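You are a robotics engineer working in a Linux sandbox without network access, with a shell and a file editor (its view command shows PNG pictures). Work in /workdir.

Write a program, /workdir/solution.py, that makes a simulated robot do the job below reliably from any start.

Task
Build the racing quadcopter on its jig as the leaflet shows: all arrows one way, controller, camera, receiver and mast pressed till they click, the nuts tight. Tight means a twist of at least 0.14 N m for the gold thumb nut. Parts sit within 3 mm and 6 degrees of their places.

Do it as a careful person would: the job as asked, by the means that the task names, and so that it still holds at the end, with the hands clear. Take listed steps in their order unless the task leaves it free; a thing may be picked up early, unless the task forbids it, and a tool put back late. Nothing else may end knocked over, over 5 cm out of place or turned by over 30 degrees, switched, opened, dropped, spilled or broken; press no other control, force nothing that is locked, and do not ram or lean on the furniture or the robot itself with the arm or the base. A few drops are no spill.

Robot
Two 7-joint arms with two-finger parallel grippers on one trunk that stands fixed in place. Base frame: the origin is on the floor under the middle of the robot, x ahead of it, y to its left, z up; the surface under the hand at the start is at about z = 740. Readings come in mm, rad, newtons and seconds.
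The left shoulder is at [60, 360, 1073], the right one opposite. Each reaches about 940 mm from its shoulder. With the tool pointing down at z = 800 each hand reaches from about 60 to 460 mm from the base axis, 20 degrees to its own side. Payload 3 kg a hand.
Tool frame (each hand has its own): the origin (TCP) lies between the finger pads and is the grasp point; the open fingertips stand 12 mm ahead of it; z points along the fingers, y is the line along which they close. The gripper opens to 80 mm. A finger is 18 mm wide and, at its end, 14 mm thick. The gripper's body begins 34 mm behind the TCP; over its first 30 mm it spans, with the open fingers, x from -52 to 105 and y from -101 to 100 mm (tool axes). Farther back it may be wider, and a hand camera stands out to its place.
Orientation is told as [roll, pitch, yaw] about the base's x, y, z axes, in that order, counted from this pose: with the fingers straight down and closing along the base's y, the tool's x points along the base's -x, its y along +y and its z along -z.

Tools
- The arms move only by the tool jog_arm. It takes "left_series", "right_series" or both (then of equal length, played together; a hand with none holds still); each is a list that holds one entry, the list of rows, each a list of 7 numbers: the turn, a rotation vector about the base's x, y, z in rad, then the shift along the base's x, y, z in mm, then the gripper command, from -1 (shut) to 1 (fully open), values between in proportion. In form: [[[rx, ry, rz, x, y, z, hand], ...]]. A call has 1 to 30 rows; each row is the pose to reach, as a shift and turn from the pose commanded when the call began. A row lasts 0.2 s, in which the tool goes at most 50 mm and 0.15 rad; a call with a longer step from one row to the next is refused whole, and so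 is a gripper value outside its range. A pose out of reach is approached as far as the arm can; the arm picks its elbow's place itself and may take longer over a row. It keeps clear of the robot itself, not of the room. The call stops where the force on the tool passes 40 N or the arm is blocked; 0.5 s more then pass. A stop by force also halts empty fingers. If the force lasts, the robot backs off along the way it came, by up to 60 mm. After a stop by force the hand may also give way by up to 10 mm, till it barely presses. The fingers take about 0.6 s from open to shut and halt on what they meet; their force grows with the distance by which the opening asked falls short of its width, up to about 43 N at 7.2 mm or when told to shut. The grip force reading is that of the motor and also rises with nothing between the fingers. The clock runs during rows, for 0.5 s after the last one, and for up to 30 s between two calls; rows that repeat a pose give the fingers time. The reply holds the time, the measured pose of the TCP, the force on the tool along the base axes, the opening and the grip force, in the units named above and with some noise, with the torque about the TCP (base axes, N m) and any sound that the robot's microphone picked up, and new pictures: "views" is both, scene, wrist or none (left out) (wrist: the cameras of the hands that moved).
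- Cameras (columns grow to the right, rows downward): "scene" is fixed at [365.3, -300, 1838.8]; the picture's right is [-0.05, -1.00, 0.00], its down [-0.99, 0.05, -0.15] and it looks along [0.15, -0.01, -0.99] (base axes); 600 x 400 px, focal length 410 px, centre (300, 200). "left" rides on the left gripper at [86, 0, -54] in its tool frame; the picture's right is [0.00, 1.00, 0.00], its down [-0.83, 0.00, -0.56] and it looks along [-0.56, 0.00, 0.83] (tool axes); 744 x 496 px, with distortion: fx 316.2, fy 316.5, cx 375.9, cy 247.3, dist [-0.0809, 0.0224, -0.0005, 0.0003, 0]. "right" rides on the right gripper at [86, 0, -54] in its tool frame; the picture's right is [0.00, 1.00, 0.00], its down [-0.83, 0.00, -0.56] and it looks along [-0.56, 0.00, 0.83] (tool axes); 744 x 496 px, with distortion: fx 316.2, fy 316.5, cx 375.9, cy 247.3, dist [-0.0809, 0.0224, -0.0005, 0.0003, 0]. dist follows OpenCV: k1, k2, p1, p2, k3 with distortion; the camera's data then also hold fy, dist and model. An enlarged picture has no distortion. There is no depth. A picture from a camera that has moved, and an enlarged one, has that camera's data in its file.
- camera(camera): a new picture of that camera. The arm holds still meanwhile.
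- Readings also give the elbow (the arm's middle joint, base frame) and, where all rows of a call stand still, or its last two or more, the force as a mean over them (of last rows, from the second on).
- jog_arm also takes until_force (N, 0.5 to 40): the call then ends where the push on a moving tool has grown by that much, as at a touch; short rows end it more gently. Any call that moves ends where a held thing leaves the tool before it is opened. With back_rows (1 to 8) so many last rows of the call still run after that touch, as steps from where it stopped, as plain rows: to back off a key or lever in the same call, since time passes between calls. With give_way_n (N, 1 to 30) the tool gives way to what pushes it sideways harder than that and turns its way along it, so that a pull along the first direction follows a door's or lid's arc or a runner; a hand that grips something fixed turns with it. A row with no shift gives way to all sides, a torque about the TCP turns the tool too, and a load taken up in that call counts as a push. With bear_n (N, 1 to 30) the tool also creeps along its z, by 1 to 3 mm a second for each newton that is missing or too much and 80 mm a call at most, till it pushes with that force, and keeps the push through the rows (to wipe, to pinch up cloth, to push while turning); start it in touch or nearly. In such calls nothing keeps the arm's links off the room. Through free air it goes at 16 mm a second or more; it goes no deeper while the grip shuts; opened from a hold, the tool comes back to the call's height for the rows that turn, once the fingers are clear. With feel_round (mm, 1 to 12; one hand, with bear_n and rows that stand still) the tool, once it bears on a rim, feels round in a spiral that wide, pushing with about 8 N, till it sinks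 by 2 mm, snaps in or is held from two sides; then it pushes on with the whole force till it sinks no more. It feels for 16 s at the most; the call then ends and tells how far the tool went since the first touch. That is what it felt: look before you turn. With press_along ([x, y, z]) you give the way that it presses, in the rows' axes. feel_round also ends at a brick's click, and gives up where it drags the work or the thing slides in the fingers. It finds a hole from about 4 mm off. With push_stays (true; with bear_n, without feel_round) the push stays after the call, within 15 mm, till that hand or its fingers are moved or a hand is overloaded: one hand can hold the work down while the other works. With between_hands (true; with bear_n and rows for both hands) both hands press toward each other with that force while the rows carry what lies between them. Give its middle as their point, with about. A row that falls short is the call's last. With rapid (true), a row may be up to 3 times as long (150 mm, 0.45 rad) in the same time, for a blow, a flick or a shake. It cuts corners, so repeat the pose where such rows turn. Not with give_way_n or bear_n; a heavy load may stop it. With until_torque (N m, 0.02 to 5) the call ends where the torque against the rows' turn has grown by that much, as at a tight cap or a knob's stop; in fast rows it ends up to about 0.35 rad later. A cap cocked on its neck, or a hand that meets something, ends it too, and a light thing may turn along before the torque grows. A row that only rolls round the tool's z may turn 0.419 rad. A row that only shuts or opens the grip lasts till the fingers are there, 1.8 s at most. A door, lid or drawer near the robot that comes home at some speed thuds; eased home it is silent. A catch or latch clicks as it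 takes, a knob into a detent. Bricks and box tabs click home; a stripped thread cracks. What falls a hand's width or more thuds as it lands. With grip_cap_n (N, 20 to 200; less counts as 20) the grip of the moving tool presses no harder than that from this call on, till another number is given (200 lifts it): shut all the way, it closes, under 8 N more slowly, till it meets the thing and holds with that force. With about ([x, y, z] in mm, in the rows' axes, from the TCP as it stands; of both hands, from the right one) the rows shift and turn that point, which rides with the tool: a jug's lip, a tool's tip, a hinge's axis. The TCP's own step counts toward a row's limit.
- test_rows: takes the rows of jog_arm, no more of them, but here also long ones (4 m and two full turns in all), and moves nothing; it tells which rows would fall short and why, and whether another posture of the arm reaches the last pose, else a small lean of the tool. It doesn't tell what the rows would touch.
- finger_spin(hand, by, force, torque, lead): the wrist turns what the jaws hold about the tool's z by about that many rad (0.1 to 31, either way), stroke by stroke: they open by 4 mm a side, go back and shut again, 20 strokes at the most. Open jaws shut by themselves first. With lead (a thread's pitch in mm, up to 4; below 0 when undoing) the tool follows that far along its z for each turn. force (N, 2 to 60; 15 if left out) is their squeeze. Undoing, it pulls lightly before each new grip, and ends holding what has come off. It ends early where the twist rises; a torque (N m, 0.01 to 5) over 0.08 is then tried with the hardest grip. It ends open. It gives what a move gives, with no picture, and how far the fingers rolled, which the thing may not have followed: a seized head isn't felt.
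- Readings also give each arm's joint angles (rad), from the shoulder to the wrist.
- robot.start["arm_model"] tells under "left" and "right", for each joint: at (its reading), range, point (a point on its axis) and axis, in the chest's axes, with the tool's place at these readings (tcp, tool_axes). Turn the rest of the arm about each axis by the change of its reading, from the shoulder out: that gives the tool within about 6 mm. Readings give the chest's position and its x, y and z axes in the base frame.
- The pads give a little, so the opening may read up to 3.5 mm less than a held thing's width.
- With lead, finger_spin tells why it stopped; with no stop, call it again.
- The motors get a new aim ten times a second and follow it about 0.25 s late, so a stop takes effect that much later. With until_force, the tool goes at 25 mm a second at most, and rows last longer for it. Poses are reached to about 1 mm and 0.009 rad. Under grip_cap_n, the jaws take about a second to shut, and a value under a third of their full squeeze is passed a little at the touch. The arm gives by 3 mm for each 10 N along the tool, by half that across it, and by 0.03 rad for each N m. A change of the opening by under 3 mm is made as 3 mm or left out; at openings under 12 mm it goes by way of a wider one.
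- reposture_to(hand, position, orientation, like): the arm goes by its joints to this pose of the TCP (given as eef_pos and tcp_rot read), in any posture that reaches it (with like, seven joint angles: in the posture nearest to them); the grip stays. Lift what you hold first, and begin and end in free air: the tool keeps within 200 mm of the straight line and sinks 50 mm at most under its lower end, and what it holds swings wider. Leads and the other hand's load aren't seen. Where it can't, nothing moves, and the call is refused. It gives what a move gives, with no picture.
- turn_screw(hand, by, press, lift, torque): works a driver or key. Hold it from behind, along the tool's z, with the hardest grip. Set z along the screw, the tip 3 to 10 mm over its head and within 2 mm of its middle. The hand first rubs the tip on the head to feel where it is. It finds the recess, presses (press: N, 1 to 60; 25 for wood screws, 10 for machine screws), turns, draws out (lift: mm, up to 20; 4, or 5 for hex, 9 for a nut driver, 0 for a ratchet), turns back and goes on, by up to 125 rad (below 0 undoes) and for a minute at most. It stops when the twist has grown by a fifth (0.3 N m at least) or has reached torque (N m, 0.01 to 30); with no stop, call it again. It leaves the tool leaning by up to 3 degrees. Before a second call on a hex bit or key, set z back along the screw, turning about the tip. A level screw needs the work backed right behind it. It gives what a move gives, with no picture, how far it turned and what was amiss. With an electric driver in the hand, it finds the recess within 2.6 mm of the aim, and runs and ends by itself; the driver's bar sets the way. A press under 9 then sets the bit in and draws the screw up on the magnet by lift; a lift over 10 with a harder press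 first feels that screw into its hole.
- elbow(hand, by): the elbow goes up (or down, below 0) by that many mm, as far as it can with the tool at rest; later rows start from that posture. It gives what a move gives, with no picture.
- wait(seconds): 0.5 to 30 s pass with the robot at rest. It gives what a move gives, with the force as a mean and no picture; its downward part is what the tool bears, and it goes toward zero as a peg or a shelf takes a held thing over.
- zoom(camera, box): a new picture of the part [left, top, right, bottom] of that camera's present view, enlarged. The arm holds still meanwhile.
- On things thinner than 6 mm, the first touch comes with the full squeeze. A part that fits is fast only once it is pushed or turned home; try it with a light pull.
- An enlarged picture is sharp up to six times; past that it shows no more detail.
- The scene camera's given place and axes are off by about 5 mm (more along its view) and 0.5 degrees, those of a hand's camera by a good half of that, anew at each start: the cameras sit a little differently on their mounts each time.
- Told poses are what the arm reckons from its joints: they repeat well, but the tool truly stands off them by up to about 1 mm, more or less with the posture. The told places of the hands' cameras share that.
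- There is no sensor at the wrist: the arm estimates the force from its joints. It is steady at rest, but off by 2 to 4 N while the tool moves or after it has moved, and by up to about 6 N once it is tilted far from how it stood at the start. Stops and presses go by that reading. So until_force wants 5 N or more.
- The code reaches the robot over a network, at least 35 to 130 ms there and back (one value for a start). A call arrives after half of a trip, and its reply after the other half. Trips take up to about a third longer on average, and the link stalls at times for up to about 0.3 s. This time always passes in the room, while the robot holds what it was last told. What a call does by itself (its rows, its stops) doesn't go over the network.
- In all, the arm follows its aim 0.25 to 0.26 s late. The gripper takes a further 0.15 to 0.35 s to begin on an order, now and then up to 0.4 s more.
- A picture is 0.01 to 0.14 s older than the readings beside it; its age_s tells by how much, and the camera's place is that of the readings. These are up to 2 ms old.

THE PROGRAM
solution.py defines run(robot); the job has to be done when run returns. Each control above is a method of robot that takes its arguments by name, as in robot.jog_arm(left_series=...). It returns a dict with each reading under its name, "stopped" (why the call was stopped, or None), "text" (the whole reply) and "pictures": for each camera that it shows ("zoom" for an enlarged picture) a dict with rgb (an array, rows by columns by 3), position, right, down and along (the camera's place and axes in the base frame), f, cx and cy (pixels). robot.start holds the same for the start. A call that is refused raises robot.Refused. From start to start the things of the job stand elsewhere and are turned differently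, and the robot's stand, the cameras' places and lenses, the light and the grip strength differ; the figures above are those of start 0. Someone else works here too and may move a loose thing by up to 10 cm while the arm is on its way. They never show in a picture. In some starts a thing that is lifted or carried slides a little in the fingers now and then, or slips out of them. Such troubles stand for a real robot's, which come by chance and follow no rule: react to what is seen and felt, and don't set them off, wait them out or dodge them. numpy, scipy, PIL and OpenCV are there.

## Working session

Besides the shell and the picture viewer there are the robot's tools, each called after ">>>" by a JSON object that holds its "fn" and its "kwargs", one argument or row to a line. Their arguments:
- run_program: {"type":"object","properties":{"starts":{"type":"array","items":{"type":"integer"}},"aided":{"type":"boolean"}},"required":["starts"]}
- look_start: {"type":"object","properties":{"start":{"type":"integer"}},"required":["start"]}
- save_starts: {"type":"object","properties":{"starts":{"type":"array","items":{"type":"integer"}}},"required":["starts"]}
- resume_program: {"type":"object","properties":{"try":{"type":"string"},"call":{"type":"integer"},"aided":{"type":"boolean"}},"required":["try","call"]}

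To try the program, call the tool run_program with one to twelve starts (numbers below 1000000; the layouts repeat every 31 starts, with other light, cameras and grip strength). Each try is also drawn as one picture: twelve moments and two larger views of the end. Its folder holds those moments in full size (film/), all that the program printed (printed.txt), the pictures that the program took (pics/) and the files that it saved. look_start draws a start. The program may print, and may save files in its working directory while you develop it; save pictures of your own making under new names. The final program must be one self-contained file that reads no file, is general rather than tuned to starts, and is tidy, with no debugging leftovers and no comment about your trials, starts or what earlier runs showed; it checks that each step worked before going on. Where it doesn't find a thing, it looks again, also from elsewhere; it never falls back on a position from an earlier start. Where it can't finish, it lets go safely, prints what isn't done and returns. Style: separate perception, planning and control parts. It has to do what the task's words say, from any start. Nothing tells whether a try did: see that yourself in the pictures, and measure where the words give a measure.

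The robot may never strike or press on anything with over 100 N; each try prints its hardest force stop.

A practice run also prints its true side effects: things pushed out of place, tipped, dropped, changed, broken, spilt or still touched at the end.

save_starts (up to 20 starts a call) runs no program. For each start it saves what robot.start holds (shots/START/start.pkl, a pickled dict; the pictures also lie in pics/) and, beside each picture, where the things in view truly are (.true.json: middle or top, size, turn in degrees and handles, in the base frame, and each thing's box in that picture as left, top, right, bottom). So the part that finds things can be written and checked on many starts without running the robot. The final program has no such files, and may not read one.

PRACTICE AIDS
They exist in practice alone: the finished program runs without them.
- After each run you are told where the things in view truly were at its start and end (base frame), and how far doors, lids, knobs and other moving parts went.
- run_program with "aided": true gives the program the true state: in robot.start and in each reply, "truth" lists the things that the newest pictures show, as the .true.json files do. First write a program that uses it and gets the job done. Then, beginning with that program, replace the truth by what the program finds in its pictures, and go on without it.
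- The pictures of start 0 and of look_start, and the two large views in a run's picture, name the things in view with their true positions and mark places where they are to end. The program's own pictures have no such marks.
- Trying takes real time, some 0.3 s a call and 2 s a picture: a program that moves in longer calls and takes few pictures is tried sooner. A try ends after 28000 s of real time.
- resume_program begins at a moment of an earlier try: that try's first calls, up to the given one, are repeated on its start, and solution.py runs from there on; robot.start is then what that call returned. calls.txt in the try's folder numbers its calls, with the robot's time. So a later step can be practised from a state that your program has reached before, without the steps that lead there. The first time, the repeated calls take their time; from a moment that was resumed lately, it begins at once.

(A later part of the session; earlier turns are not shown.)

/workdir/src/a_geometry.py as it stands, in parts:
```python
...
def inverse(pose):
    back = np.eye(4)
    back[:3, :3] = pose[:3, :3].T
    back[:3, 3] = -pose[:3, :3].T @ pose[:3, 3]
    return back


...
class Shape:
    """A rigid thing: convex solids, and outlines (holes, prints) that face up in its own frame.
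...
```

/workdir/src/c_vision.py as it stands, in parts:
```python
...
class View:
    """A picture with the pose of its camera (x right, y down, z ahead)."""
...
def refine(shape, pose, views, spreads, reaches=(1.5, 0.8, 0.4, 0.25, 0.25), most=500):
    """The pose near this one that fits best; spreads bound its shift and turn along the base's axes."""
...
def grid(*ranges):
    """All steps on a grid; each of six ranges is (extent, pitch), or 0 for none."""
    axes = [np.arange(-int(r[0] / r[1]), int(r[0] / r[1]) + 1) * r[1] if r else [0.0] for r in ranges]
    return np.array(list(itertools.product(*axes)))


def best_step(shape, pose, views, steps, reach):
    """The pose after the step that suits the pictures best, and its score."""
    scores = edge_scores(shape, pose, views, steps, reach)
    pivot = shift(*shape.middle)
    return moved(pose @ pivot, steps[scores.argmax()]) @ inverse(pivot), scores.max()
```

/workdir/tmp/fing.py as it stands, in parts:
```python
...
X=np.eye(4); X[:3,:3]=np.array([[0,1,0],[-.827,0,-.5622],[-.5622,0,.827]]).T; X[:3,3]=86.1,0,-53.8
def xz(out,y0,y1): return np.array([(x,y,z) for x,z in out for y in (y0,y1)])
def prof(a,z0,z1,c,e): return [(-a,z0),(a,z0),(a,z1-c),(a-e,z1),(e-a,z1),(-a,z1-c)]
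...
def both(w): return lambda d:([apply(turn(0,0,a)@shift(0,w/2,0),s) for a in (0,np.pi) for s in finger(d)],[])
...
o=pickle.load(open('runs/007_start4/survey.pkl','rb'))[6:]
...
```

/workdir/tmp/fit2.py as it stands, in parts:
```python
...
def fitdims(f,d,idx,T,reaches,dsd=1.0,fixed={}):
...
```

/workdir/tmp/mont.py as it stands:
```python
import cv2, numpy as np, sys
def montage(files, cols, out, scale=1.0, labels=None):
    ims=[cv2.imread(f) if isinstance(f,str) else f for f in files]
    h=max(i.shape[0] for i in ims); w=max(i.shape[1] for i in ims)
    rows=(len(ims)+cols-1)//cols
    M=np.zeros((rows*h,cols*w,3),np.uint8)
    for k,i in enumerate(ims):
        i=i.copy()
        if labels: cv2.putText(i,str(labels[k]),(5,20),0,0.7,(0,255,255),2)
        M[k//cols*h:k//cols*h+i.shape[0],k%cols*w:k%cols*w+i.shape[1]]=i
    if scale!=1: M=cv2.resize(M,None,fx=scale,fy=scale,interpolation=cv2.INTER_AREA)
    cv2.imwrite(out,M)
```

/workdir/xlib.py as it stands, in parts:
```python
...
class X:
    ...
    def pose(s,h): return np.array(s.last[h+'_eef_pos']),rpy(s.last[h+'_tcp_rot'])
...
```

View /workdir/tmp/m.png

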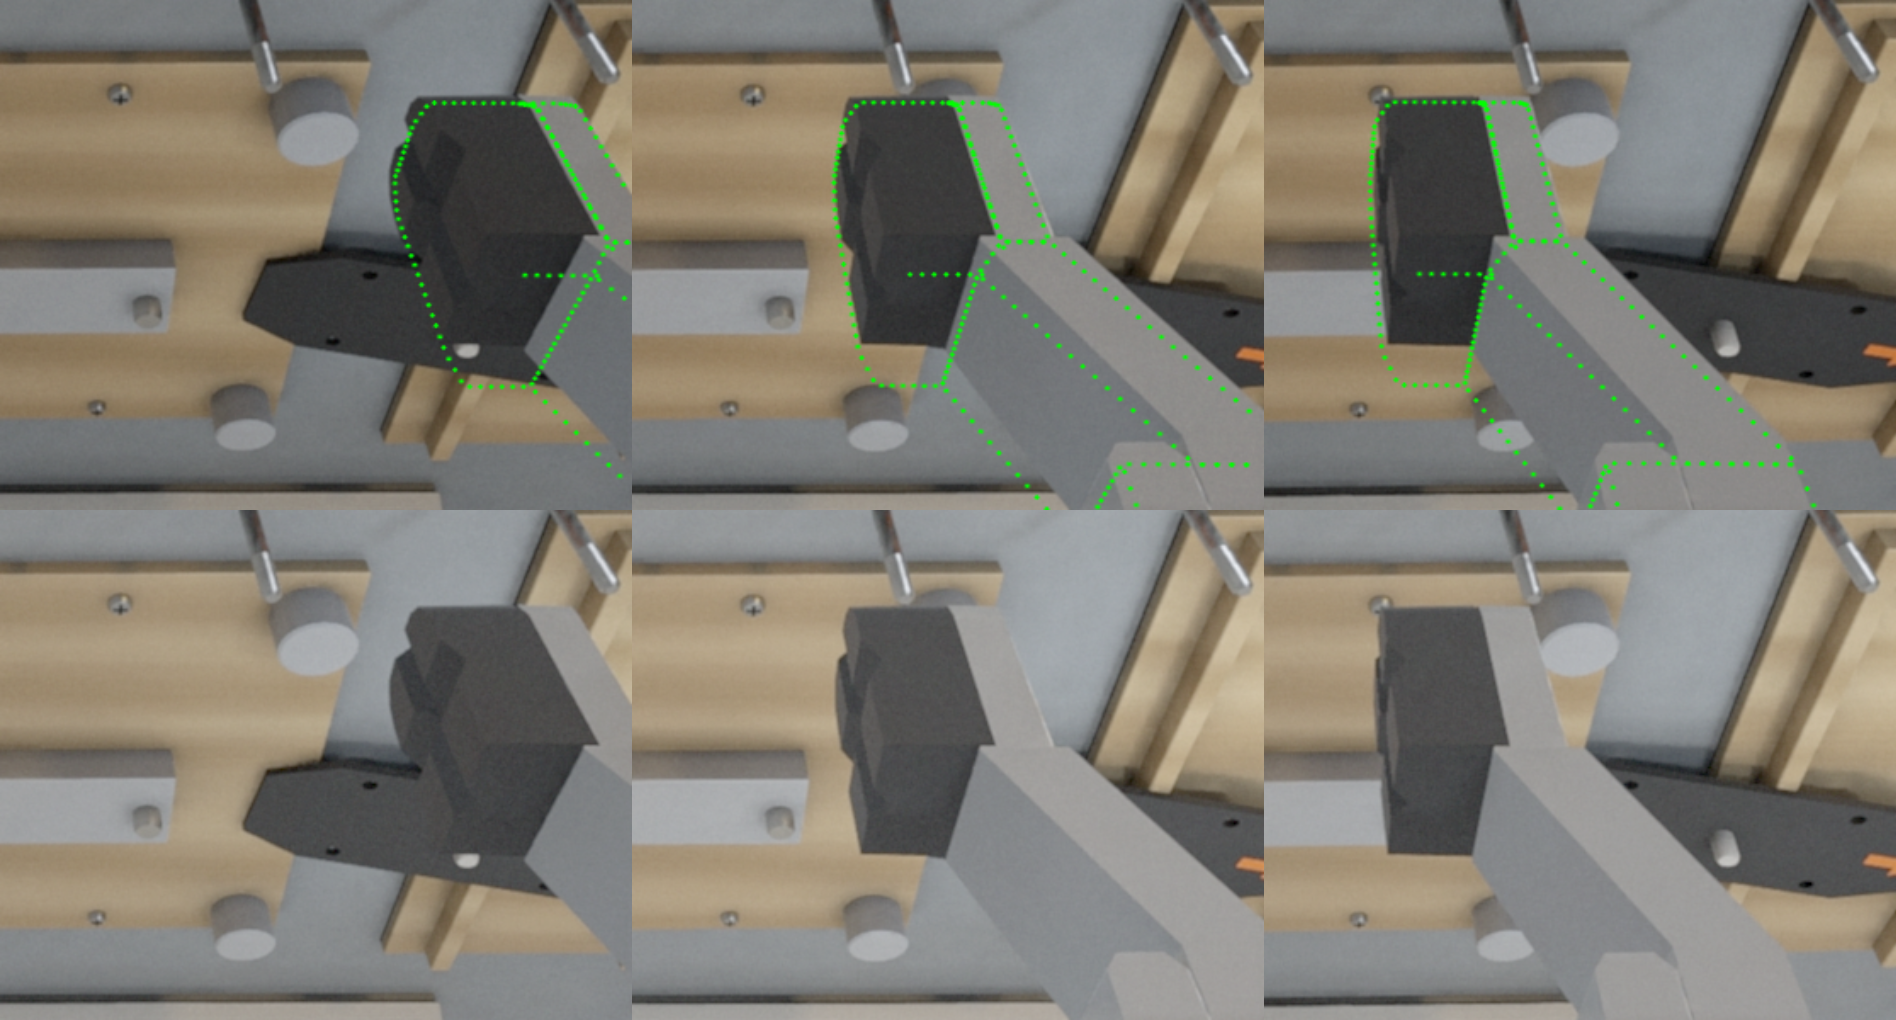

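```bash
cd /workdir; cat > tmp/fing2.py <<'E'
exec(open('/workdir/tmp/fing.py').read())
import glob
def finger(d):
    pad=np.vstack([xz(prof(d['a'],d['z0'],d['z1'],d['c'],d['e']),d['g0'],d['g1']),xz(prof(d['a']-d['i'],d['z0']+d['iz'],d['z1']-d['iz2'],d['c'],d['e']),0,0.01)])
    tip=xz(prof(d['a'],d['z0'],d['z1'],d['c'],d['e']),d['g1'],d['g2'])
    slant=np.array([(s*x,y,z) for s in(1,-1) for x,y,z in [(d['a'],d['g3'],d['z0']),(d['a'],d['g4'],d['z0']),(d['b'],d['h2'],d['zt']),(d['b'],d['h1'],d['zt'])]])
    root=box(-d['b'],d['b'],d['h3'],d['h2'],-36,d['zt'])
    return [pad,tip,slant,root]
d=dict(a=8.8,z0=-4.8,z1=12,c=2,e=2,g0=1.2,g1=10,g2=14.5,g3=8.5,g4=15.8,i=3,iz=3,iz2=1,b=10.5,h1=18,h2=26.3,h3=13,zt=-22)
pics=[(o[k]['pic'],o[k]['w'],'4') for k in (0,1,2)]
for f in sorted(glob.glob('runs/008*/survey.pkl')):
    pics+=[(x['pic'],x['w'],f[14:16]+x['hand'][0]) for x in pickle.load(open(f,'rb'))[0] if x['name']=='finger']
V={};T={}
sh=Shape(finger(d))
for k,(p,w,n) in enumerate(pics):
    v=View(p,X); S2=Shape(*both(w)(d)); g=grid((5,.4),(5,.4),(4,2),0,0,0); g[:,:3]=g[:,:3]@X[:3,:3].T
    P=refine(S2,best_step(S2,np.eye(4),[v],g,.3)[0],[v],[2,2,2,.004,.004,.004],(1,.6,.4)).pose
    V[k]=v;T[k]=P
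# joint dims fit, grouped by opening
for it in range(2):
  ds=[]
  for W in (80,20):
    idx=[k for k,p in enumerate(pics) if abs(p[1]-W)<1]
    dd,sc,b=fitdims(both(W+(.1 if W==80 else -.1)),d,idx,T,[.8,.6,.4,.3,.3],fixed=dict(z1=.01,a=.1,c=.2,e=.2,g1=.2))
    print(W,round(sc,2),round(b,2),' '.join(f'{a}={b:.2f}' for a,b in dd.items())); ds.append(dd)
    A=np.array([T[k][:3,3] for k in idx]); print(A.mean(0),A.std(0))
  d={k:(ds[0][k]+ds[1][k])/2 for k in d}
for k,p in enumerate(pics):
    S2=Shape(*both(p[1])(d)); f=refine(S2,T[k],[V[k]],[2,2,2,.0001,.0001,.0001],(.6,.4,.3,.3))
    if p[2][-1]!='l': print(p[2],p[1],f.pose[:3,3],round(f.score,2),end=' | ')
print(); print('start 4 bundle says',(X@inverse(cam))[:3,3])
print(' '.join(f'{a}={b:.2f}' for a,b in d.items()))
E
python3 tmp/fing2.py
```

```text
80 0.73 -0.17 a=8.72 z0=-5.06 z1=12.00 c=2.13 e=1.86 g0=0.32 g1=9.98 g2=14.91 g3=8.72 g4=16.22 i=2.49 iz=3.00 iz2=-0.18 b=10.66 h1=18.00 h2=25.92 h3=13.08 zt=-22.50
[ 0.15 -0.2   0.39] [2.59 1.94 3.38]
20 0.75 -0.22 a=8.70 z0=-5.27 z1=12.00 c=1.94 e=1.86 g0=0.18 g1=9.86 g2=14.73 g3=8.47 g4=16.10 i=3.02 iz=3.00 iz2=1.02 b=10.93 h1=18.06 h2=25.81 h3=12.66 zt=-22.92
[-0.55 -0.7   0.55] [2.09 1.58 4.18]
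80 0.74 -0.17 a=8.71 z0=-4.95 z1=12.00 c=2.13 e=1.78 g0=0.28 g1=9.92 g2=14.85 g3=8.70 g4=16.13 i=2.34 iz=3.00 iz2=-0.31 b=10.58 h1=18.25 h2=26.31 h3=12.00 zt=-23.02
[ 0.28 -0.17  0.22] [2.63 1.89 3.42]
20 0.75 -0.22 a=8.66 z0=-5.23 z1=12.00 c=1.92 e=1.85 g0=0.15 g1=9.80 g2=14.67 g3=8.41 g4=16.04 i=2.84 iz=3.00 iz2=0.96 b=10.92 h1=17.98 h2=25.70 h3=12.60 zt=-22.83
[-0.29 -0.69  0.37] [2.09 1.58 4.17]
4 80.1 [-0.    0.26  3.19] 0.75 | 4 39.9 [-0.27  0.24  3.42] 0.72 | 4 19.9 [-0.77  0.23  3.78] 0.7 | 33r 80.0 [-1.73 -0.45  3.98] 0.67 | 33r 19.9 [-2.99 -0.5   4.86] 0.7 | 40r 79.9 [ 1.48 -0.62 -3.49] 0.79 | 40r 20.5 [ 0.43 -0.62 -2.85] 0.72 | 41r 80.0 [-0.43 -3.37 -6.59] 0.76 | 41r 20.0 [-1.6  -3.37 -5.85] 0.78 | 42r 79.9 [-2.76 -0.5   3.85] 0.75 | 42r 20.3 [-3.9  -0.44  4.61] 0.72 | 47r 80.0 [ 4.62 -3.37 -5.36] 0.72 | 47r 19.9 [ 3.49 -3.33 -4.65] 0.78 | 49r 79.9 [ 2.13  0.14 -0.89] 0.79 | 49r 20.0 [ 0.84  0.19 -0.06] 0.73 | 51r 80.0 [-1.05 -0.37  5.23] 0.71 | 51r 20.3 [-2.66 -0.36  6.48] 0.66 | 61r 80.0 [-0.26  1.94 -0.11] 0.77 | 61r 19.9 [-1.39  1.9   0.64] 0.73 | 
start 4 bundle says [ 1.27 -0.45  1.97]
a=8.69 z0=-5.09 z1=12.00 c=2.02 e=1.82 g0=0.21 g1=9.86 g2=14.76 g3=8.55 g4=16.09 i=2.59 iz=3.00 iz2=0.33 b=10.75 h1=18.12 h2=26.00 h3=12.30 zt=-22.93
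```

```bash
cd /workdir; ls; ls src tmp runs; cat src/a_geometry.py
```

```text
__pycache__
pics
runs
shots
solution.py
src
start0
tmp
xlib.py
runs:
002_start1
004_start4
005_start4
006_start4
007_start4
007_start9
008_start33
008_start40
008_start41
008_start42
008_start47
008_start49
008_start51
008_start61

src:
a_geometry.py
b_models.py
c_vision.py

tmp:
col.py
dims.py
fing.py
fing2.py
fit1.py
fit2.py
fit3.py
fit4.pkl
fit5.pkl
init4.pkl
load.py
m.png
m1.png
m2.png
m3.png
m4.png
mont.py
rect.py
import itertools
from collections import namedtuple

import cv2
import numpy as np
from scipy.spatial import ConvexHull
from scipy.spatial.transform import Rotation

# =====================================================================================
# Geometry (mm and rad; a pose is a 4 x 4 matrix)
# =====================================================================================

DEG = np.pi / 180
UP = np.array([0.0, 0.0, 1.0])


def shift(x=0.0, y=0.0, z=0.0):
    pose = np.eye(4)
    pose[:3, 3] = x, y, z
    return pose


def turn(x=0.0, y=0.0, z=0.0):
    """The pose of a rotation vector."""
    pose = np.eye(4)
    pose[:3, :3] = cv2.Rodrigues(np.array([x, y, z], float))[0]
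    return pose


def motion(step):
    """The pose of six numbers: a shift, then a rotation vector."""
    pose = turn(*step[3:6])
    pose[:3, 3] = step[:3]
    return pose


def flat(x, y, z, yaw):
    return motion([x, y, z, 0, 0, yaw])


def inverse(pose):
    back = np.eye(4)
    back[:3, :3] = pose[:3, :3].T
    back[:3, 3] = -pose[:3, :3].T @ pose[:3, 3]
    return back


def apply(pose, points):
    return np.asarray(points, float) @ pose[:3, :3].T + pose[:3, 3]


def moved(pose, step):
    """The pose shifted, and turned about its own origin, along the base's axes."""
    result = turn(*step[3:6]) @ pose
    result[:3, 3] = pose[:3, 3] + step[:3]
    return result


def step_between(start, end):
    """The step for which moved(start, step) is end."""
    spin = Rotation.from_matrix(end[:3, :3] @ start[:3, :3].T).as_rotvec()
    return np.r_[end[:3, 3] - start[:3, 3], spin]


def yaw_of(pose):
    return np.arctan2(pose[1, 0], pose[0, 0])


def tilt_of(pose):
    return np.arccos(np.clip(pose[2, 2], -1, 1))


def wrap(angle):
    return (angle + np.pi) % (2 * np.pi) - np.pi


def norm(vectors):
    return np.linalg.norm(vectors, axis=-1)


def unit(vectors):
    return vectors / (norm(vectors)[..., None] + 1e-12)


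def circle(x, y, radius, corners=None):
    angles = np.linspace(0, 2 * np.pi, corners or (24 if radius < 5.5 else 40), endpoint=False)
    return np.c_[x + radius * np.cos(angles), y + radius * np.sin(angles)]


def mirrored(half):
    """A closed outline from its half on the +y side."""
    return np.array(list(half) + [(x, -y) for x, y in half[::-1] if y != 0], float)


def at_height(outline, z):
    return np.c_[outline, np.full(len(outline), float(z))]


def prism(outline, low, high):
    return np.vstack([at_height(outline, low), at_height(outline, high)])


def box(x0, x1, y0, y1, z0, z1):
    return np.array(list(itertools.product((x0, x1), (y0, y1), (z0, z1))), float)


def lathe(x, y, *profile):
    """An upright round solid from its (radius, height) pairs."""
    corners = len(circle(0, 0, profile[0][0]))
    return np.vstack([at_height(circle(x, y, radius, corners), z) for radius, z in profile])


def cylinder(x, y, radius, low, high):
    return lathe(x, y, (radius, low), (radius, high))


def rod(start, end, radius):
    start, end = np.array(start, float), np.array(end, float)
    way = unit(end - start)
    side = unit(np.cross(way, UP))
    ring = circle(0, 0, radius) @ np.array([side, np.cross(way, side)])
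    return np.vstack([start + ring, end + ring])


def rounded_box(x0, x1, y0, y1, z0, z1, radius):
    ball = unit(np.array([p for p in itertools.product((0, 0.45, 1), repeat=3) if max(p) == 1]))
    inner = box(x0 + radius, x1 - radius, y0 + radius, y1 - radius, z0 + radius, z1 - radius)
    return np.vstack([corner + radius * ball * out for corner, out in zip(inner, box(-1, 1, -1, 1, -1, 1))])


class Solid:
    """A convex solid, as its bounding planes."""

    def __init__(self, corners):
        self.corners = corners
        self.hull = ConvexHull(corners)
        self.planes = np.unique(self.hull.equations.round(4), axis=0)
        self.middle = (corners.min(0) + corners.max(0)) / 2
        self.radius = norm(corners - self.middle).max()

    def gaps(self, points):
        """A lower bound of each point's distance; below zero inside."""
        return (points @ self.planes[:, :3].T + self.planes[:, 3]).max(1)

    def hides(self, points, eye, grown):
        """Which points the solid, grown by that much, hides from the eye."""
        rays = eye - points
        share = np.clip(((self.middle - points) * rays).sum(1) / (rays * rays).sum(1), 0, 1)
        hidden = norm(points + share[:, None] * rays - self.middle) < self.radius + max(grown, 0)
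        if hidden.any():
            height = points[hidden] @ self.planes[:, :3].T + self.planes[:, 3] - grown
            slope = rays[hidden] @ self.planes[:, :3].T
            cut = -height / np.where(np.abs(slope) < 1e-9, 1e-9, slope)
            enter = np.where(slope <= -1e-9, cut, 0).max(1)
            leave = np.where(slope > -1e-9, cut, 1).min(1)
            hidden[hidden] = np.maximum(enter, 0) < leave
        return hidden


class Shape:
    """A rigid thing: convex solids, and outlines (holes, prints) that face up in its own frame.

    Both come as (colour, corners); the colour is None where it tells nothing.
    """

    def __init__(self, solids, marks=(), spacing=1.0):
        self.colours = [colour for colour, _ in solids]
        self.solids = [Solid(corners) for _, corners in solids]
        self.marks = list(marks)
        self.corners = np.vstack([corners for _, corners in list(solids) + self.marks])
        ends, sides, first = [], [], 0
        for solid in self.solids:
            normals = solid.hull.equations[:, :3]
            for face, (triangle, others) in enumerate(zip(solid.hull.simplices, solid.hull.neighbors)):
                for k, other in enumerate(others):
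                    if face < other and normals[face] @ normals[other] < 0.99999:
                        ends.append(first + np.delete(triangle, k))
                        sides.append((normals[face], normals[other]))
            first += len(solid.corners)
        for _, mark in marks:
            ends += [first + np.array([k, (k + 1) % len(mark)]) for k in range(len(mark))]
            sides += [(UP, UP)] * len(mark)
            first += len(mark)
        ends, sides = np.array(ends), np.array(sides)
        lengths = norm(self.corners[ends[:, 1]] - self.corners[ends[:, 0]])
        counts = np.maximum(1, np.round(lengths / spacing)).astype(int)
        edge = np.repeat(np.arange(len(ends)), counts)
        self.ends, self.sides, self.lengths = ends[edge], sides[edge], (lengths / counts)[edge]
        self.share = np.concatenate([(np.arange(n) + 0.5) / n for n in counts])[:, None]
        start, end = self.corners[self.ends[:, 0]], self.corners[self.ends[:, 1]]
        self.points, self.tangents = start + self.share * (end - start), unit(end - start)
        bend = (self.sides[:, 0] * self.sides[:, 1]).sum(1)
        self.sharp = (bend < 0.5) | (bend == 1)
        self.middle = (self.corners.min(0) + self.corners.max(0)) / 2
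        self.radius = norm(self.corners - self.middle).max()

    def hides(self, points, eye, grown=-0.05):
        hidden = np.zeros(len(points), bool)
        for solid in self.solids:
            hidden[~hidden] = solid.hides(points[~hidden], eye, grown)
        return hidden

    def edges_seen(self, eye, most):
        """Indices of up to so many edge points that show from the eye (given in the shape's frame)."""
        facing = np.einsum("nkj,nj->nk", self.sides, eye - self.points) > 0
        seen = np.flatnonzero((facing[:, 0] != facing[:, 1]) | (facing[:, 0] & self.sharp))
        run = np.cumsum(self.lengths[seen])
        seen = seen[np.unique(np.searchsorted(run, np.linspace(0, run[-1], most, endpoint=False)))]
        return seen[~self.hides(self.points[seen], eye)]

    def gaps(self, points):
        return np.min([solid.gaps(points) for solid in self.solids], axis=0)
```

```bash
cd /workdir; cat src/b_models.py src/c_vision.py; cat tmp/load.py; cat xlib.py
```

```text
# =====================================================================================
# The kit. A part's frame has its origin on the underside, x along the arrow and z up.
# =====================================================================================

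def arrow(x, length, z):
    half = [(x - length / 2, 0.13 * length), (x, 0.13 * length), (x, 0.35 * length), (x + length / 2, 0)]
    return at_height(mirrored(half), z)


def hole(x, y, radius, z):
    return None, at_height(circle(x, y, radius), z)


def pin(x, y, radius, low, high, bevel, run=None):
    return lathe(x, y, (radius, low), (radius, high - (run or bevel)), (radius - bevel, high))


def four(x, y):
    return [(x, y), (x, -y), (-x, y), (-x, -y)]


def block(half_x, half_y, bevel, low, high):
    half = [(-half_x, half_y - bevel), (bevel - half_x, half_y), (half_x - bevel, half_y), (half_x, half_y - bevel)]
    return prism(mirrored(half), low, high)


def motor_arm(colour):
    """The origin is at the hole for the stud, and the motor lies along x."""
    return Shape([(colour, prism(mirrored([(-21, 5), (-8, 8.5), (84, 7.1)]), 0, 5)),
                  (colour, cylinder(96, 0, 15.5, 0, 5)), (colour, rounded_box(34, 60, -5.8, 5.8, 3, 10, 1.2)),
                  ("black", box(60, 83, -3.9, 3.9, 4, 6.6)), (None, cylinder(96, 0, 12, 5, 10)),
                  ("black", pin(96, 0, 13.9, 10, 24, 0.8)), (None, pin(96, 0, 2.5, 24, 34, 0.5))],
                 [hole(0, 0, 2.7, 5), hole(-15, 0, 1.75, 5)] + [hole(96 + x, y, 2.55, 24) for x, y in circle(0, 0, 8.5, 6)])


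STUDS = four(40, 22)
POSTS = four(15.25, 15.25)
PLATE = prism(mirrored([(-75, 18), (-52, 29), (52, 29), (80, 14)]), 0, 3)
BOARD = mirrored([(-20.5, 16.5), (-19.33, 19.33), (-16.5, 20.5), (16.5, 20.5), (19.33, 19.33), (20.5, 16.5)])
STUD_HOLES = [hole(x, y, 2.8, 3) for x, y in STUDS]

SHAPES = {
    "jig": Shape(
        [("wood", box(-124.5, 124.5, -106.3, 106.3, 0, 6)), ("grey", box(-71.8, 74.6, -20, 20, 6, 18)),
         (None, pin(-63, 0, 5, 18, 24, 1)), (None, pin(66, 0, 3, 18, 24, 1))]
        + [("grey", pin(x, y, 12, 6, 21, 0.5)) for x, y in four(107.9, 89.9)],
        [("orange", arrow(100, 36, 6))], spacing=2),
    "bottom plate": Shape(
        [("black", PLATE)] + [(None, pin(x, y, 2.5, 3, 52.4, 1, 1.2)) for x, y in STUDS]
        + [(None, pin(x, y, 1.4, 3, 7.6, 0.5)) for x, y in four(29.39, 11.39)],
        [("orange", arrow(0, 32.2, 3.15)), hole(-63, 0, 5.25, 3), hole(66, 0, 3.25, 3)]),
    "orange arm": motor_arm("orange"),
    "white arm": motor_arm("white"),
    "deck plate": Shape(
        [("grey", PLATE)] + [(None, pin(x, y, 1.5, 3, 22.4, 0.6, 1.2)) for x, y in POSTS]
        + [(None, pin(x, 0, radius, 3, 8, 0.6)) for x, radius in ((-64, 2.5), (-53.5, 1.5), (56, 2.5), (66.5, 1.5))],
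        [("orange", arrow(31, 14.1, 3.1)), ("black", at_height(mirrored([(-11.5, 11.5), (11.5, 11.5)]), 3.2))]
        + STUD_HOLES),
    "power board": Shape(
        [("blue", prism(BOARD, 0, 9)), ("black", rod((-25, -9, 4.5), (-25, 9, 4.5), 4.35))],
        [("white", arrow(0, 20.1, 9)), ("black", at_height([(-9, -15), (9, -15), (9, -19), (-9, -19)], 9))]
        + [hole(x, y, 1.9, 9) for x, y in POSTS]),
    "controller": Shape(
        [("red", prism(BOARD, 4.3, 10)), ("black", prism(BOARD, 0, 4.3))],
        [("white", arrow(0, 20.1, 10))] + [hole(x, y, 1.9, 10) for x, y in POSTS]),
    "receiver": Shape(
        [("green", rounded_box(-10.9, 10.9, -9.4, 9.4, 6.4, 16, 1.4)), ("green", block(10.7, 9.2, 0.8, 0, 6.4))]
        + [("black", rod((-10.9, 5.2 * side, 11.7), (-26.8, 10.9 * side, 15.4), 1.3)) for side in (1, -1)]),
    "camera": Shape(
        [("yellow", rounded_box(-11, 11, -9.5, 9.5, 5.5, 24, 2.1)), ("yellow", block(10.9, 9.4, 1.2, 0, 5.5)),
         ("black", apply(shift(0, 0, 14.5) @ turn(0, np.pi / 2, 0), pin(0, 0, 6.9, 11, 20, 1)))]),
    "standoff": Shape([("purple", cylinder(0, 0, 6, 0, 30))], [hole(0, 0, 2.9, 30)]),
    "top plate": Shape(
        [("black", PLATE), (None, pin(0, 0, 4, 3, 12.2, 1))], [("orange", arrow(64, 22.2, 3.1))] + STUD_HOLES),
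    "nut": Shape([("yellow", cylinder(0, 0, 10.1, 2.1, 12)), (None, cylinder(0, 0, 7.2, 0, 2.1))], [hole(0, 0, 2.7, 12)]),
    "mast": Shape(
        [("white", lathe(0, 0, (19, 36), (19, 41), (18.6, 42.5), (17.5, 43.6), (16, 44))),
         ("black", cylinder(0, 0, 14, 0, 9.5)), ("black", cylinder(0, 0, 8.6, 9.5, 12.2)),
         ("black", cylinder(0, 0, 4, 12.2, 36))]),
}
# =====================================================================================
# Perception, part 1: pictures, and fitting a shape's edges to them
# =====================================================================================

Fit = namedtuple("Fit", "pose score spread")


class View:
    """A picture with the pose of its camera (x right, y down, z ahead)."""

    def __init__(self, picture, camera, hiders=()):
        self.rgb = np.ascontiguousarray(picture["rgb"])
        self.focal = np.array([picture["f"], picture.get("fy", picture["f"])])
        self.centre = np.array([picture["cx"], picture["cy"]])
        self.lens = np.array(picture.get("dist", np.zeros(5)), float)
        self.size = np.array(self.rgb.shape[1::-1])
        self.camera = camera
        self.hiders = list(hiders)
        self.cache = {}

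    @property
    def eye(self):
        return self.camera[:3, 3]

    def pixels(self, local):
        """Where points given in the camera's frame show."""
        flat_points = np.clip(local[..., :2] / np.maximum(local[..., 2:], 1e-3), -2, 2)
        if self.lens.any():
            k1, k2, p1, p2, _ = self.lens
            x, y = flat_points[..., 0], flat_points[..., 1]
            r2 = x * x + y * y
            gain = 1 + k1 * r2 + k2 * r2 * r2
            flat_points = np.stack([x * gain + 2 * p1 * x * y + p2 * (r2 + 2 * x * x),
                                    y * gain + p1 * (r2 + 2 * y * y) + 2 * p2 * x * y], -1)
        return flat_points * self.focal + self.centre

    def project(self, points):
        return self.pixels(apply(inverse(self.camera), points))

    def holds(self, pixels, border=2):
        return ((pixels >= border) & (pixels < self.size - 1 - border)).all(-1)

    def shows(self, points, border=2):
        """Which points lie in the picture, and behind nothing that is known to be in the way."""
        shown = self.holds(self.project(points), border)
        for shape, pose in self.hiders:
            back = inverse(pose)
            shown[shown] = ~shape.hides(apply(back, points[shown]), apply(back, self.eye), 0.5)
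        return shown

    def on_level(self, pixels, z):
        """Where the rays through these pixels meet the height z."""
        matrix = np.array([[self.focal[0], 0, self.centre[0]], [0, self.focal[1], self.centre[1]], [0, 0, 1]])
        rays = cv2.undistortPoints(np.array(pixels, float).reshape(-1, 1, 2), matrix, self.lens)[:, 0]
        rays = at_height(rays, 1) @ self.camera[:3, :3].T
        return self.eye + rays * ((z - self.eye[2]) / np.minimum(rays[:, 2], -1e-3))[:, None]

    def scale(self, point):
        """Pixels to a millimetre at that point."""
        return self.focal[0] / max(apply(inverse(self.camera), point)[2], 20)

    def tones(self, blur):
        """The picture, smoothed, on a scale that gives edges in dark places their due."""
        if blur not in self.cache:
            smooth = cv2.GaussianBlur(self.rgb.astype(np.float32), (0, 0), blur)
            self.cache[blur] = np.sqrt((smooth + 4) / (self.rgb.mean() + 4)).astype(np.float32)
        return self.cache[blur]

    def edge_maps(self, reach):
        """For eight directions, how clear an edge lies within so many pixels, from 0 to 1."""
        key = ("edges", reach)
        if key not in self.cache:
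            tones = self.tones(1.0)
            across, down = (cv2.Sobel(tones, cv2.CV_32F, *way, scale=1 / 8) for way in ((1, 0), (0, 1)))
            xx, xy, yy = ((a * b).sum(2) for a, b in ((across, across), (across, down), (down, down)))
            strength = np.sqrt(xx + yy)
            ridge = np.maximum(strength - cv2.GaussianBlur(strength, (0, 0), 3.0) * 0.8, 0)
            clear = ridge / (ridge + 0.008)
            direction = np.arctan2(2 * xy, xx - yy)
            disc = cv2.getStructuringElement(cv2.MORPH_ELLIPSE, (2 * reach + 1,) * 2)
            maps = []
            for k in range(8):
                agree = np.clip(np.cos(direction - k * np.pi / 4) * 2.5 - 1.2, 0, 1)
                spread = cv2.dilate((clear * agree).astype(np.float32), disc)
                maps.append(cv2.GaussianBlur(spread, (0, 0), 0.5 + 0.4 * reach))
            self.cache[key] = np.array(maps)
        return self.cache[key]

    def edge_offsets(self, pixels, normals, reach):
        """The likeliest edge across each pixel: its offset, strength, and whether it gets brighter."""
        span = int(np.ceil(1.5 * reach)) + 3
        steps = np.arange(-span, span + 1, dtype=np.float32)
        line = pixels[:, None] + steps[None, :, None] * normals[:, None]
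        side = normals[:, None, ::-1] * [1, -1]
        profile = sum(cv2.remap(self.tones(0.8), (line + k * side).astype(np.float32), None, cv2.INTER_LINEAR,
                                borderMode=cv2.BORDER_REPLICATE) for k in (-1.2, 0, 1.2)) / 3
        change = (profile[:, 2:] - profile[:, :-2]) / 2
        slope = norm(change)
        before, here, after = slope[:, :-2], slope[:, 1:-1], slope[:, 2:]
        peak = (here >= before) & (here > after)
        offset = steps[2:-2] + np.where(peak, (before - after) / np.minimum(2 * (before - 2 * here + after), -1e-9), 0)
        merit = peak * here / (here + 0.03) * np.exp(-0.5 * (offset / reach) ** 2)
        rows, best = np.arange(len(pixels)), merit.argmax(1)
        return offset[rows, best], (here * peak)[rows, best], np.sign(change[rows, best + 1].sum(1))


def outline(shape, pose, view, most):
    """The shape's edge points that show in the view: their indices, pixels and normals in the picture."""
    seen = shape.edges_seen(apply(inverse(pose), view.eye), most)
    seen = seen[view.shows(apply(pose, shape.points[seen]))]
    pixels = view.project(apply(pose, shape.points[seen]))
    along = unit(view.project(apply(pose, shape.points[seen] + 0.1 * shape.tangents[seen])) - pixels)
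    return seen, pixels, along[:, ::-1] * [1, -1]


def align(sights, spreads, reaches, most=500):
    """Finds the numbers that bring shapes' edges onto the edges in pictures.

    A sight is (shape, view, place), where place(numbers) is the shape's pose in the camera's frame.
    The numbers start at zero, and are expected to stay within their spreads. Each reach (mm) is one
    round of matching. Returns the numbers, the share of edge points that matched, and the covariance.
    """
    count = len(spreads)
    spreads = np.r_[spreads, 0.3]
    numbers = np.zeros(count + 1)
    for reach in reaches:
        matches = []
        for shape, view, place in sights:
            pose = view.camera @ place(numbers[:count])
            seen, pixels, normals = outline(shape, pose, view, most)
            if len(seen):
                window = float(np.clip(reach * view.scale(apply(pose, shape.middle)), 1.2, 25))
                offset, strength, polarity = view.edge_offsets(pixels, normals, window)
                matches.append((view, place, shape.points[seen], normals, (pixels * normals).sum(1) + offset,
                                strength, polarity, np.full(len(seen), window)))
        if not matches:
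            return numbers[:count], 0.0, np.diag(spreads[:count] ** 2)

        def misses(trial):
            return np.concatenate([(view.pixels(apply(place(trial[:count]), points)) * normals).sum(1)
                                   - found + trial[count] * polarity
                                   for view, place, points, normals, found, _, polarity, _ in matches])

        strength, window = (np.concatenate([match[k] for match in matches]) for k in (5, 7))
        trust = strength ** 2 / (strength ** 2 + 0.015 ** 2)
        miss = misses(numbers)
        slopes = np.stack([(misses(numbers + 1e-3 * step) - miss) * 1e3 for step in np.diag(spreads)], 1)
        change = np.zeros(count + 1)
        for tolerance in (1.0, 0.6, 0.4, 0.4):
            left = miss + slopes @ change
            weights = trust / (1 + (left / (tolerance * window)) ** 2) ** 2 / (0.8 + 0.2 * window) ** 2
            normal = slopes.T @ (slopes * weights[:, None]) + np.eye(count + 1)
            change = -np.linalg.solve(normal, slopes.T @ (weights * miss) + numbers / spreads)
        numbers = numbers + change * spreads
    matched = float(np.mean(trust / (1 + ((miss + slopes @ change) / window) ** 4)))
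    covariance = np.linalg.inv(normal) * np.outer(spreads, spreads)
    return numbers[:count], matched, covariance[:count, :count]


def refine(shape, pose, views, spreads, reaches=(1.5, 0.8, 0.4, 0.25, 0.25), most=500):
    """The pose near this one that fits best; spreads bound its shift and turn along the base's axes."""
    pivot = shift(*shape.middle)

    def changed(step):
        return moved(pose @ pivot, step) @ inverse(pivot)

    sights = [(shape, view, lambda step, back=inverse(view.camera): back @ changed(step)) for view in views]
    step, score, covariance = align(sights, np.array(spreads, float), reaches, most)
    return Fit(changed(step), score, np.sqrt(np.diag(covariance)))


def edge_scores(shape, pose, views, steps, reach, most=160):
    """How well the edges agree with the pictures after each of many steps (as in moved, about the middle)."""
    middle = apply(pose, shape.middle)
    spins = Rotation.from_rotvec(steps[:, 3:]).as_matrix()
    total, count = np.zeros(len(steps)), 0
    for view in views:
        seen, _, normals = outline(shape, pose, view, most)
        if len(seen):
            maps = view.edge_maps(int(np.clip(round(reach * view.scale(middle)), 1, 9)))
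            direction = np.round(np.arctan2(normals[:, 1], normals[:, 0]) * 8 / np.pi).astype(int) % 8
            points = (apply(pose, shape.points[seen]) - middle) @ spins.transpose(0, 2, 1) + steps[:, None, :3]
            pixels = np.clip(np.round(view.project(points + middle)).astype(int), 0, view.size - 1)
            total += maps[direction, pixels[..., 1], pixels[..., 0]].sum(1)
            count += len(seen)
    return total / max(count, 25)


def grid(*ranges):
    """All steps on a grid; each of six ranges is (extent, pitch), or 0 for none."""
    axes = [np.arange(-int(r[0] / r[1]), int(r[0] / r[1]) + 1) * r[1] if r else [0.0] for r in ranges]
    return np.array(list(itertools.product(*axes)))


def best_step(shape, pose, views, steps, reach):
    """The pose after the step that suits the pictures best, and its score."""
    scores = edge_scores(shape, pose, views, steps, reach)
    pivot = shift(*shape.middle)
    return moved(pose @ pivot, steps[scores.argmax()]) @ inverse(pivot), scores.max()
import sys,pickle,glob,json,time,os
sys.path[:0]=['/workdir/tmp','/workdir']
for f_ in sorted(glob.glob('/workdir/src/[a-y]_*.py')): exec(compile(open(f_).read(),f_,'exec'))
from mont import montage
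np.set_printoptions(suppress=True,precision=2,linewidth=170)
def campose(p):
    T=np.eye(4); R=np.array([p['right'],p['down'],p['along']]).T; u,_,v=np.linalg.svd(R); T[:3,:3]=u@v; T[:3,3]=p['position']; return T
def draw(view,items,most=1500,gamma=.7,scale=1):
    im=(255*(view.rgb[:,:,::-1]/255.)**gamma).astype('u1').copy()
    if scale!=1: im=cv2.resize(im,None,fx=scale,fy=scale,interpolation=cv2.INTER_CUBIC)
    for sh,T in items:
        for p in outline(sh,T,view,most)[1]: cv2.circle(im,tuple((((p+.5)*scale-.5)*16).astype(int)),11,(0,255,0),-1,cv2.LINE_AA,4)
    return im
NAMES={'bottom plate':'bottom plate','orange motor arm':'orange arm','white motor arm':'white arm','grey deck plate':'deck plate','blue power board':'power board','purple standoff':'standoff','top plate':'top plate','red flight controller':'controller','yellow nose camera':'camera','green tail receiver':'receiver','white compass mast':'mast','gold thumb nut':'nut'}
def truepose(t):
    k=NAMES[t['name']]; return k,shift(*t['centre'])@turn(0,0,t['yaw']*DEG)@(turn(np.pi/2,0,0) if k=='camera' and t['tilt']>80 else np.eye(4))@shift(*-SHAPES[k].middle)
import numpy as np, cv2, pickle, time
from scipy.spatial.transform import Rotation as Rot
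R0=np.diag([-1.,1,-1])
def rpy(r): return Rot.from_euler('xyz',r).as_matrix()@R0
def Rz(a): return Rot.from_rotvec([0,0,a]).as_matrix()
def Ry(a): return Rot.from_rotvec([0,a,0]).as_matrix()
def Rx(a): return Rot.from_rotvec([a,0,0]).as_matrix()
class X:
    def __init__(s,robot):
        s.r=robot; s.last=robot.start; s.g={h:robot.start[h+'_width']/40-1 for h in('left','right')}; s.log=[]
        s.g={h:float(np.clip(v,-1,1)) for h,v in s.g.items()}
    def pose(s,h): return np.array(s.last[h+'_eef_pos']),rpy(s.last[h+'_tcp_rot'])
    def upd(s,r):
        s.last={**s.last,**r}; return r
    def move(s,h,p,R=None,g=None,v=45,w=0.14,hold=0,**kw):
        p0,Ra=s.pose(h)
        if R is None: R=Ra
        if g is not None: s.g[h]=g
        d=np.array(p,float)-p0; rv=Rot.from_matrix(R@Ra.T).as_rotvec()
        n=int(max(1,np.ceil(np.linalg.norm(d)/v),np.ceil(np.linalg.norm(rv)/w)))
        m=min(n,30-hold)
        rows=[list(map(float,[*(rv*k/n),*(d*k/n),s.g[h]])) for k in range(1,m+1)]
        rows+=[rows[-1]]*hold
        r=s.upd(s.r.jog_arm(**{h+'_series':[rows]},**kw))
        if r['stopped']: print('STOP',r['stopped'])
        elif m<n: return s.move(h,p,R,g,v,w,hold,**kw)
        return r
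    def cam(s,h):
        p=s.r.camera(camera=h)['pictures'][h]; return p
    def proj(s,h,P):
        p,R=s.pose(h); q=R.T@(np.array(P)-p)-np.array([86,0,-54.])
        c=np.array([q[1],q@[-.8275,0,-.5614],q@[-.5614,0,.8275]])
        x,y=c[:2]/c[2]; r2=x*x+y*y; k=1-0.0809*r2+0.0224*r2*r2
        return np.array([375.9+316.2*x*k,247.3+316.5*y*k]),c[2]
    def zoomat(s,h,P,half,tag=None):
        uv,z=s.proj(h,P); hh=max(316*half/z,41); hw=hh*1.5
        u=np.clip(uv[0],hw,744-hw); v=np.clip(uv[1],hh,496-hh)
        r=s.r.zoom(camera=h,box=[float(u-hw),float(v-hh),float(u+hw),float(v+hh)])
        return r['pictures']['zoom']
def lookpose(P,dist,yaw,elev):
    """tool pose with the camera axis through P; elev: angle of the view below the horizontal"""
    R=Rz(yaw)@Ry(np.radians(elev-55.85))@R0
    c=np.array(P)-dist*(R@np.array([-.5614,0,.8275]))
    return c-R@np.array([86,0,-54.]),R
```

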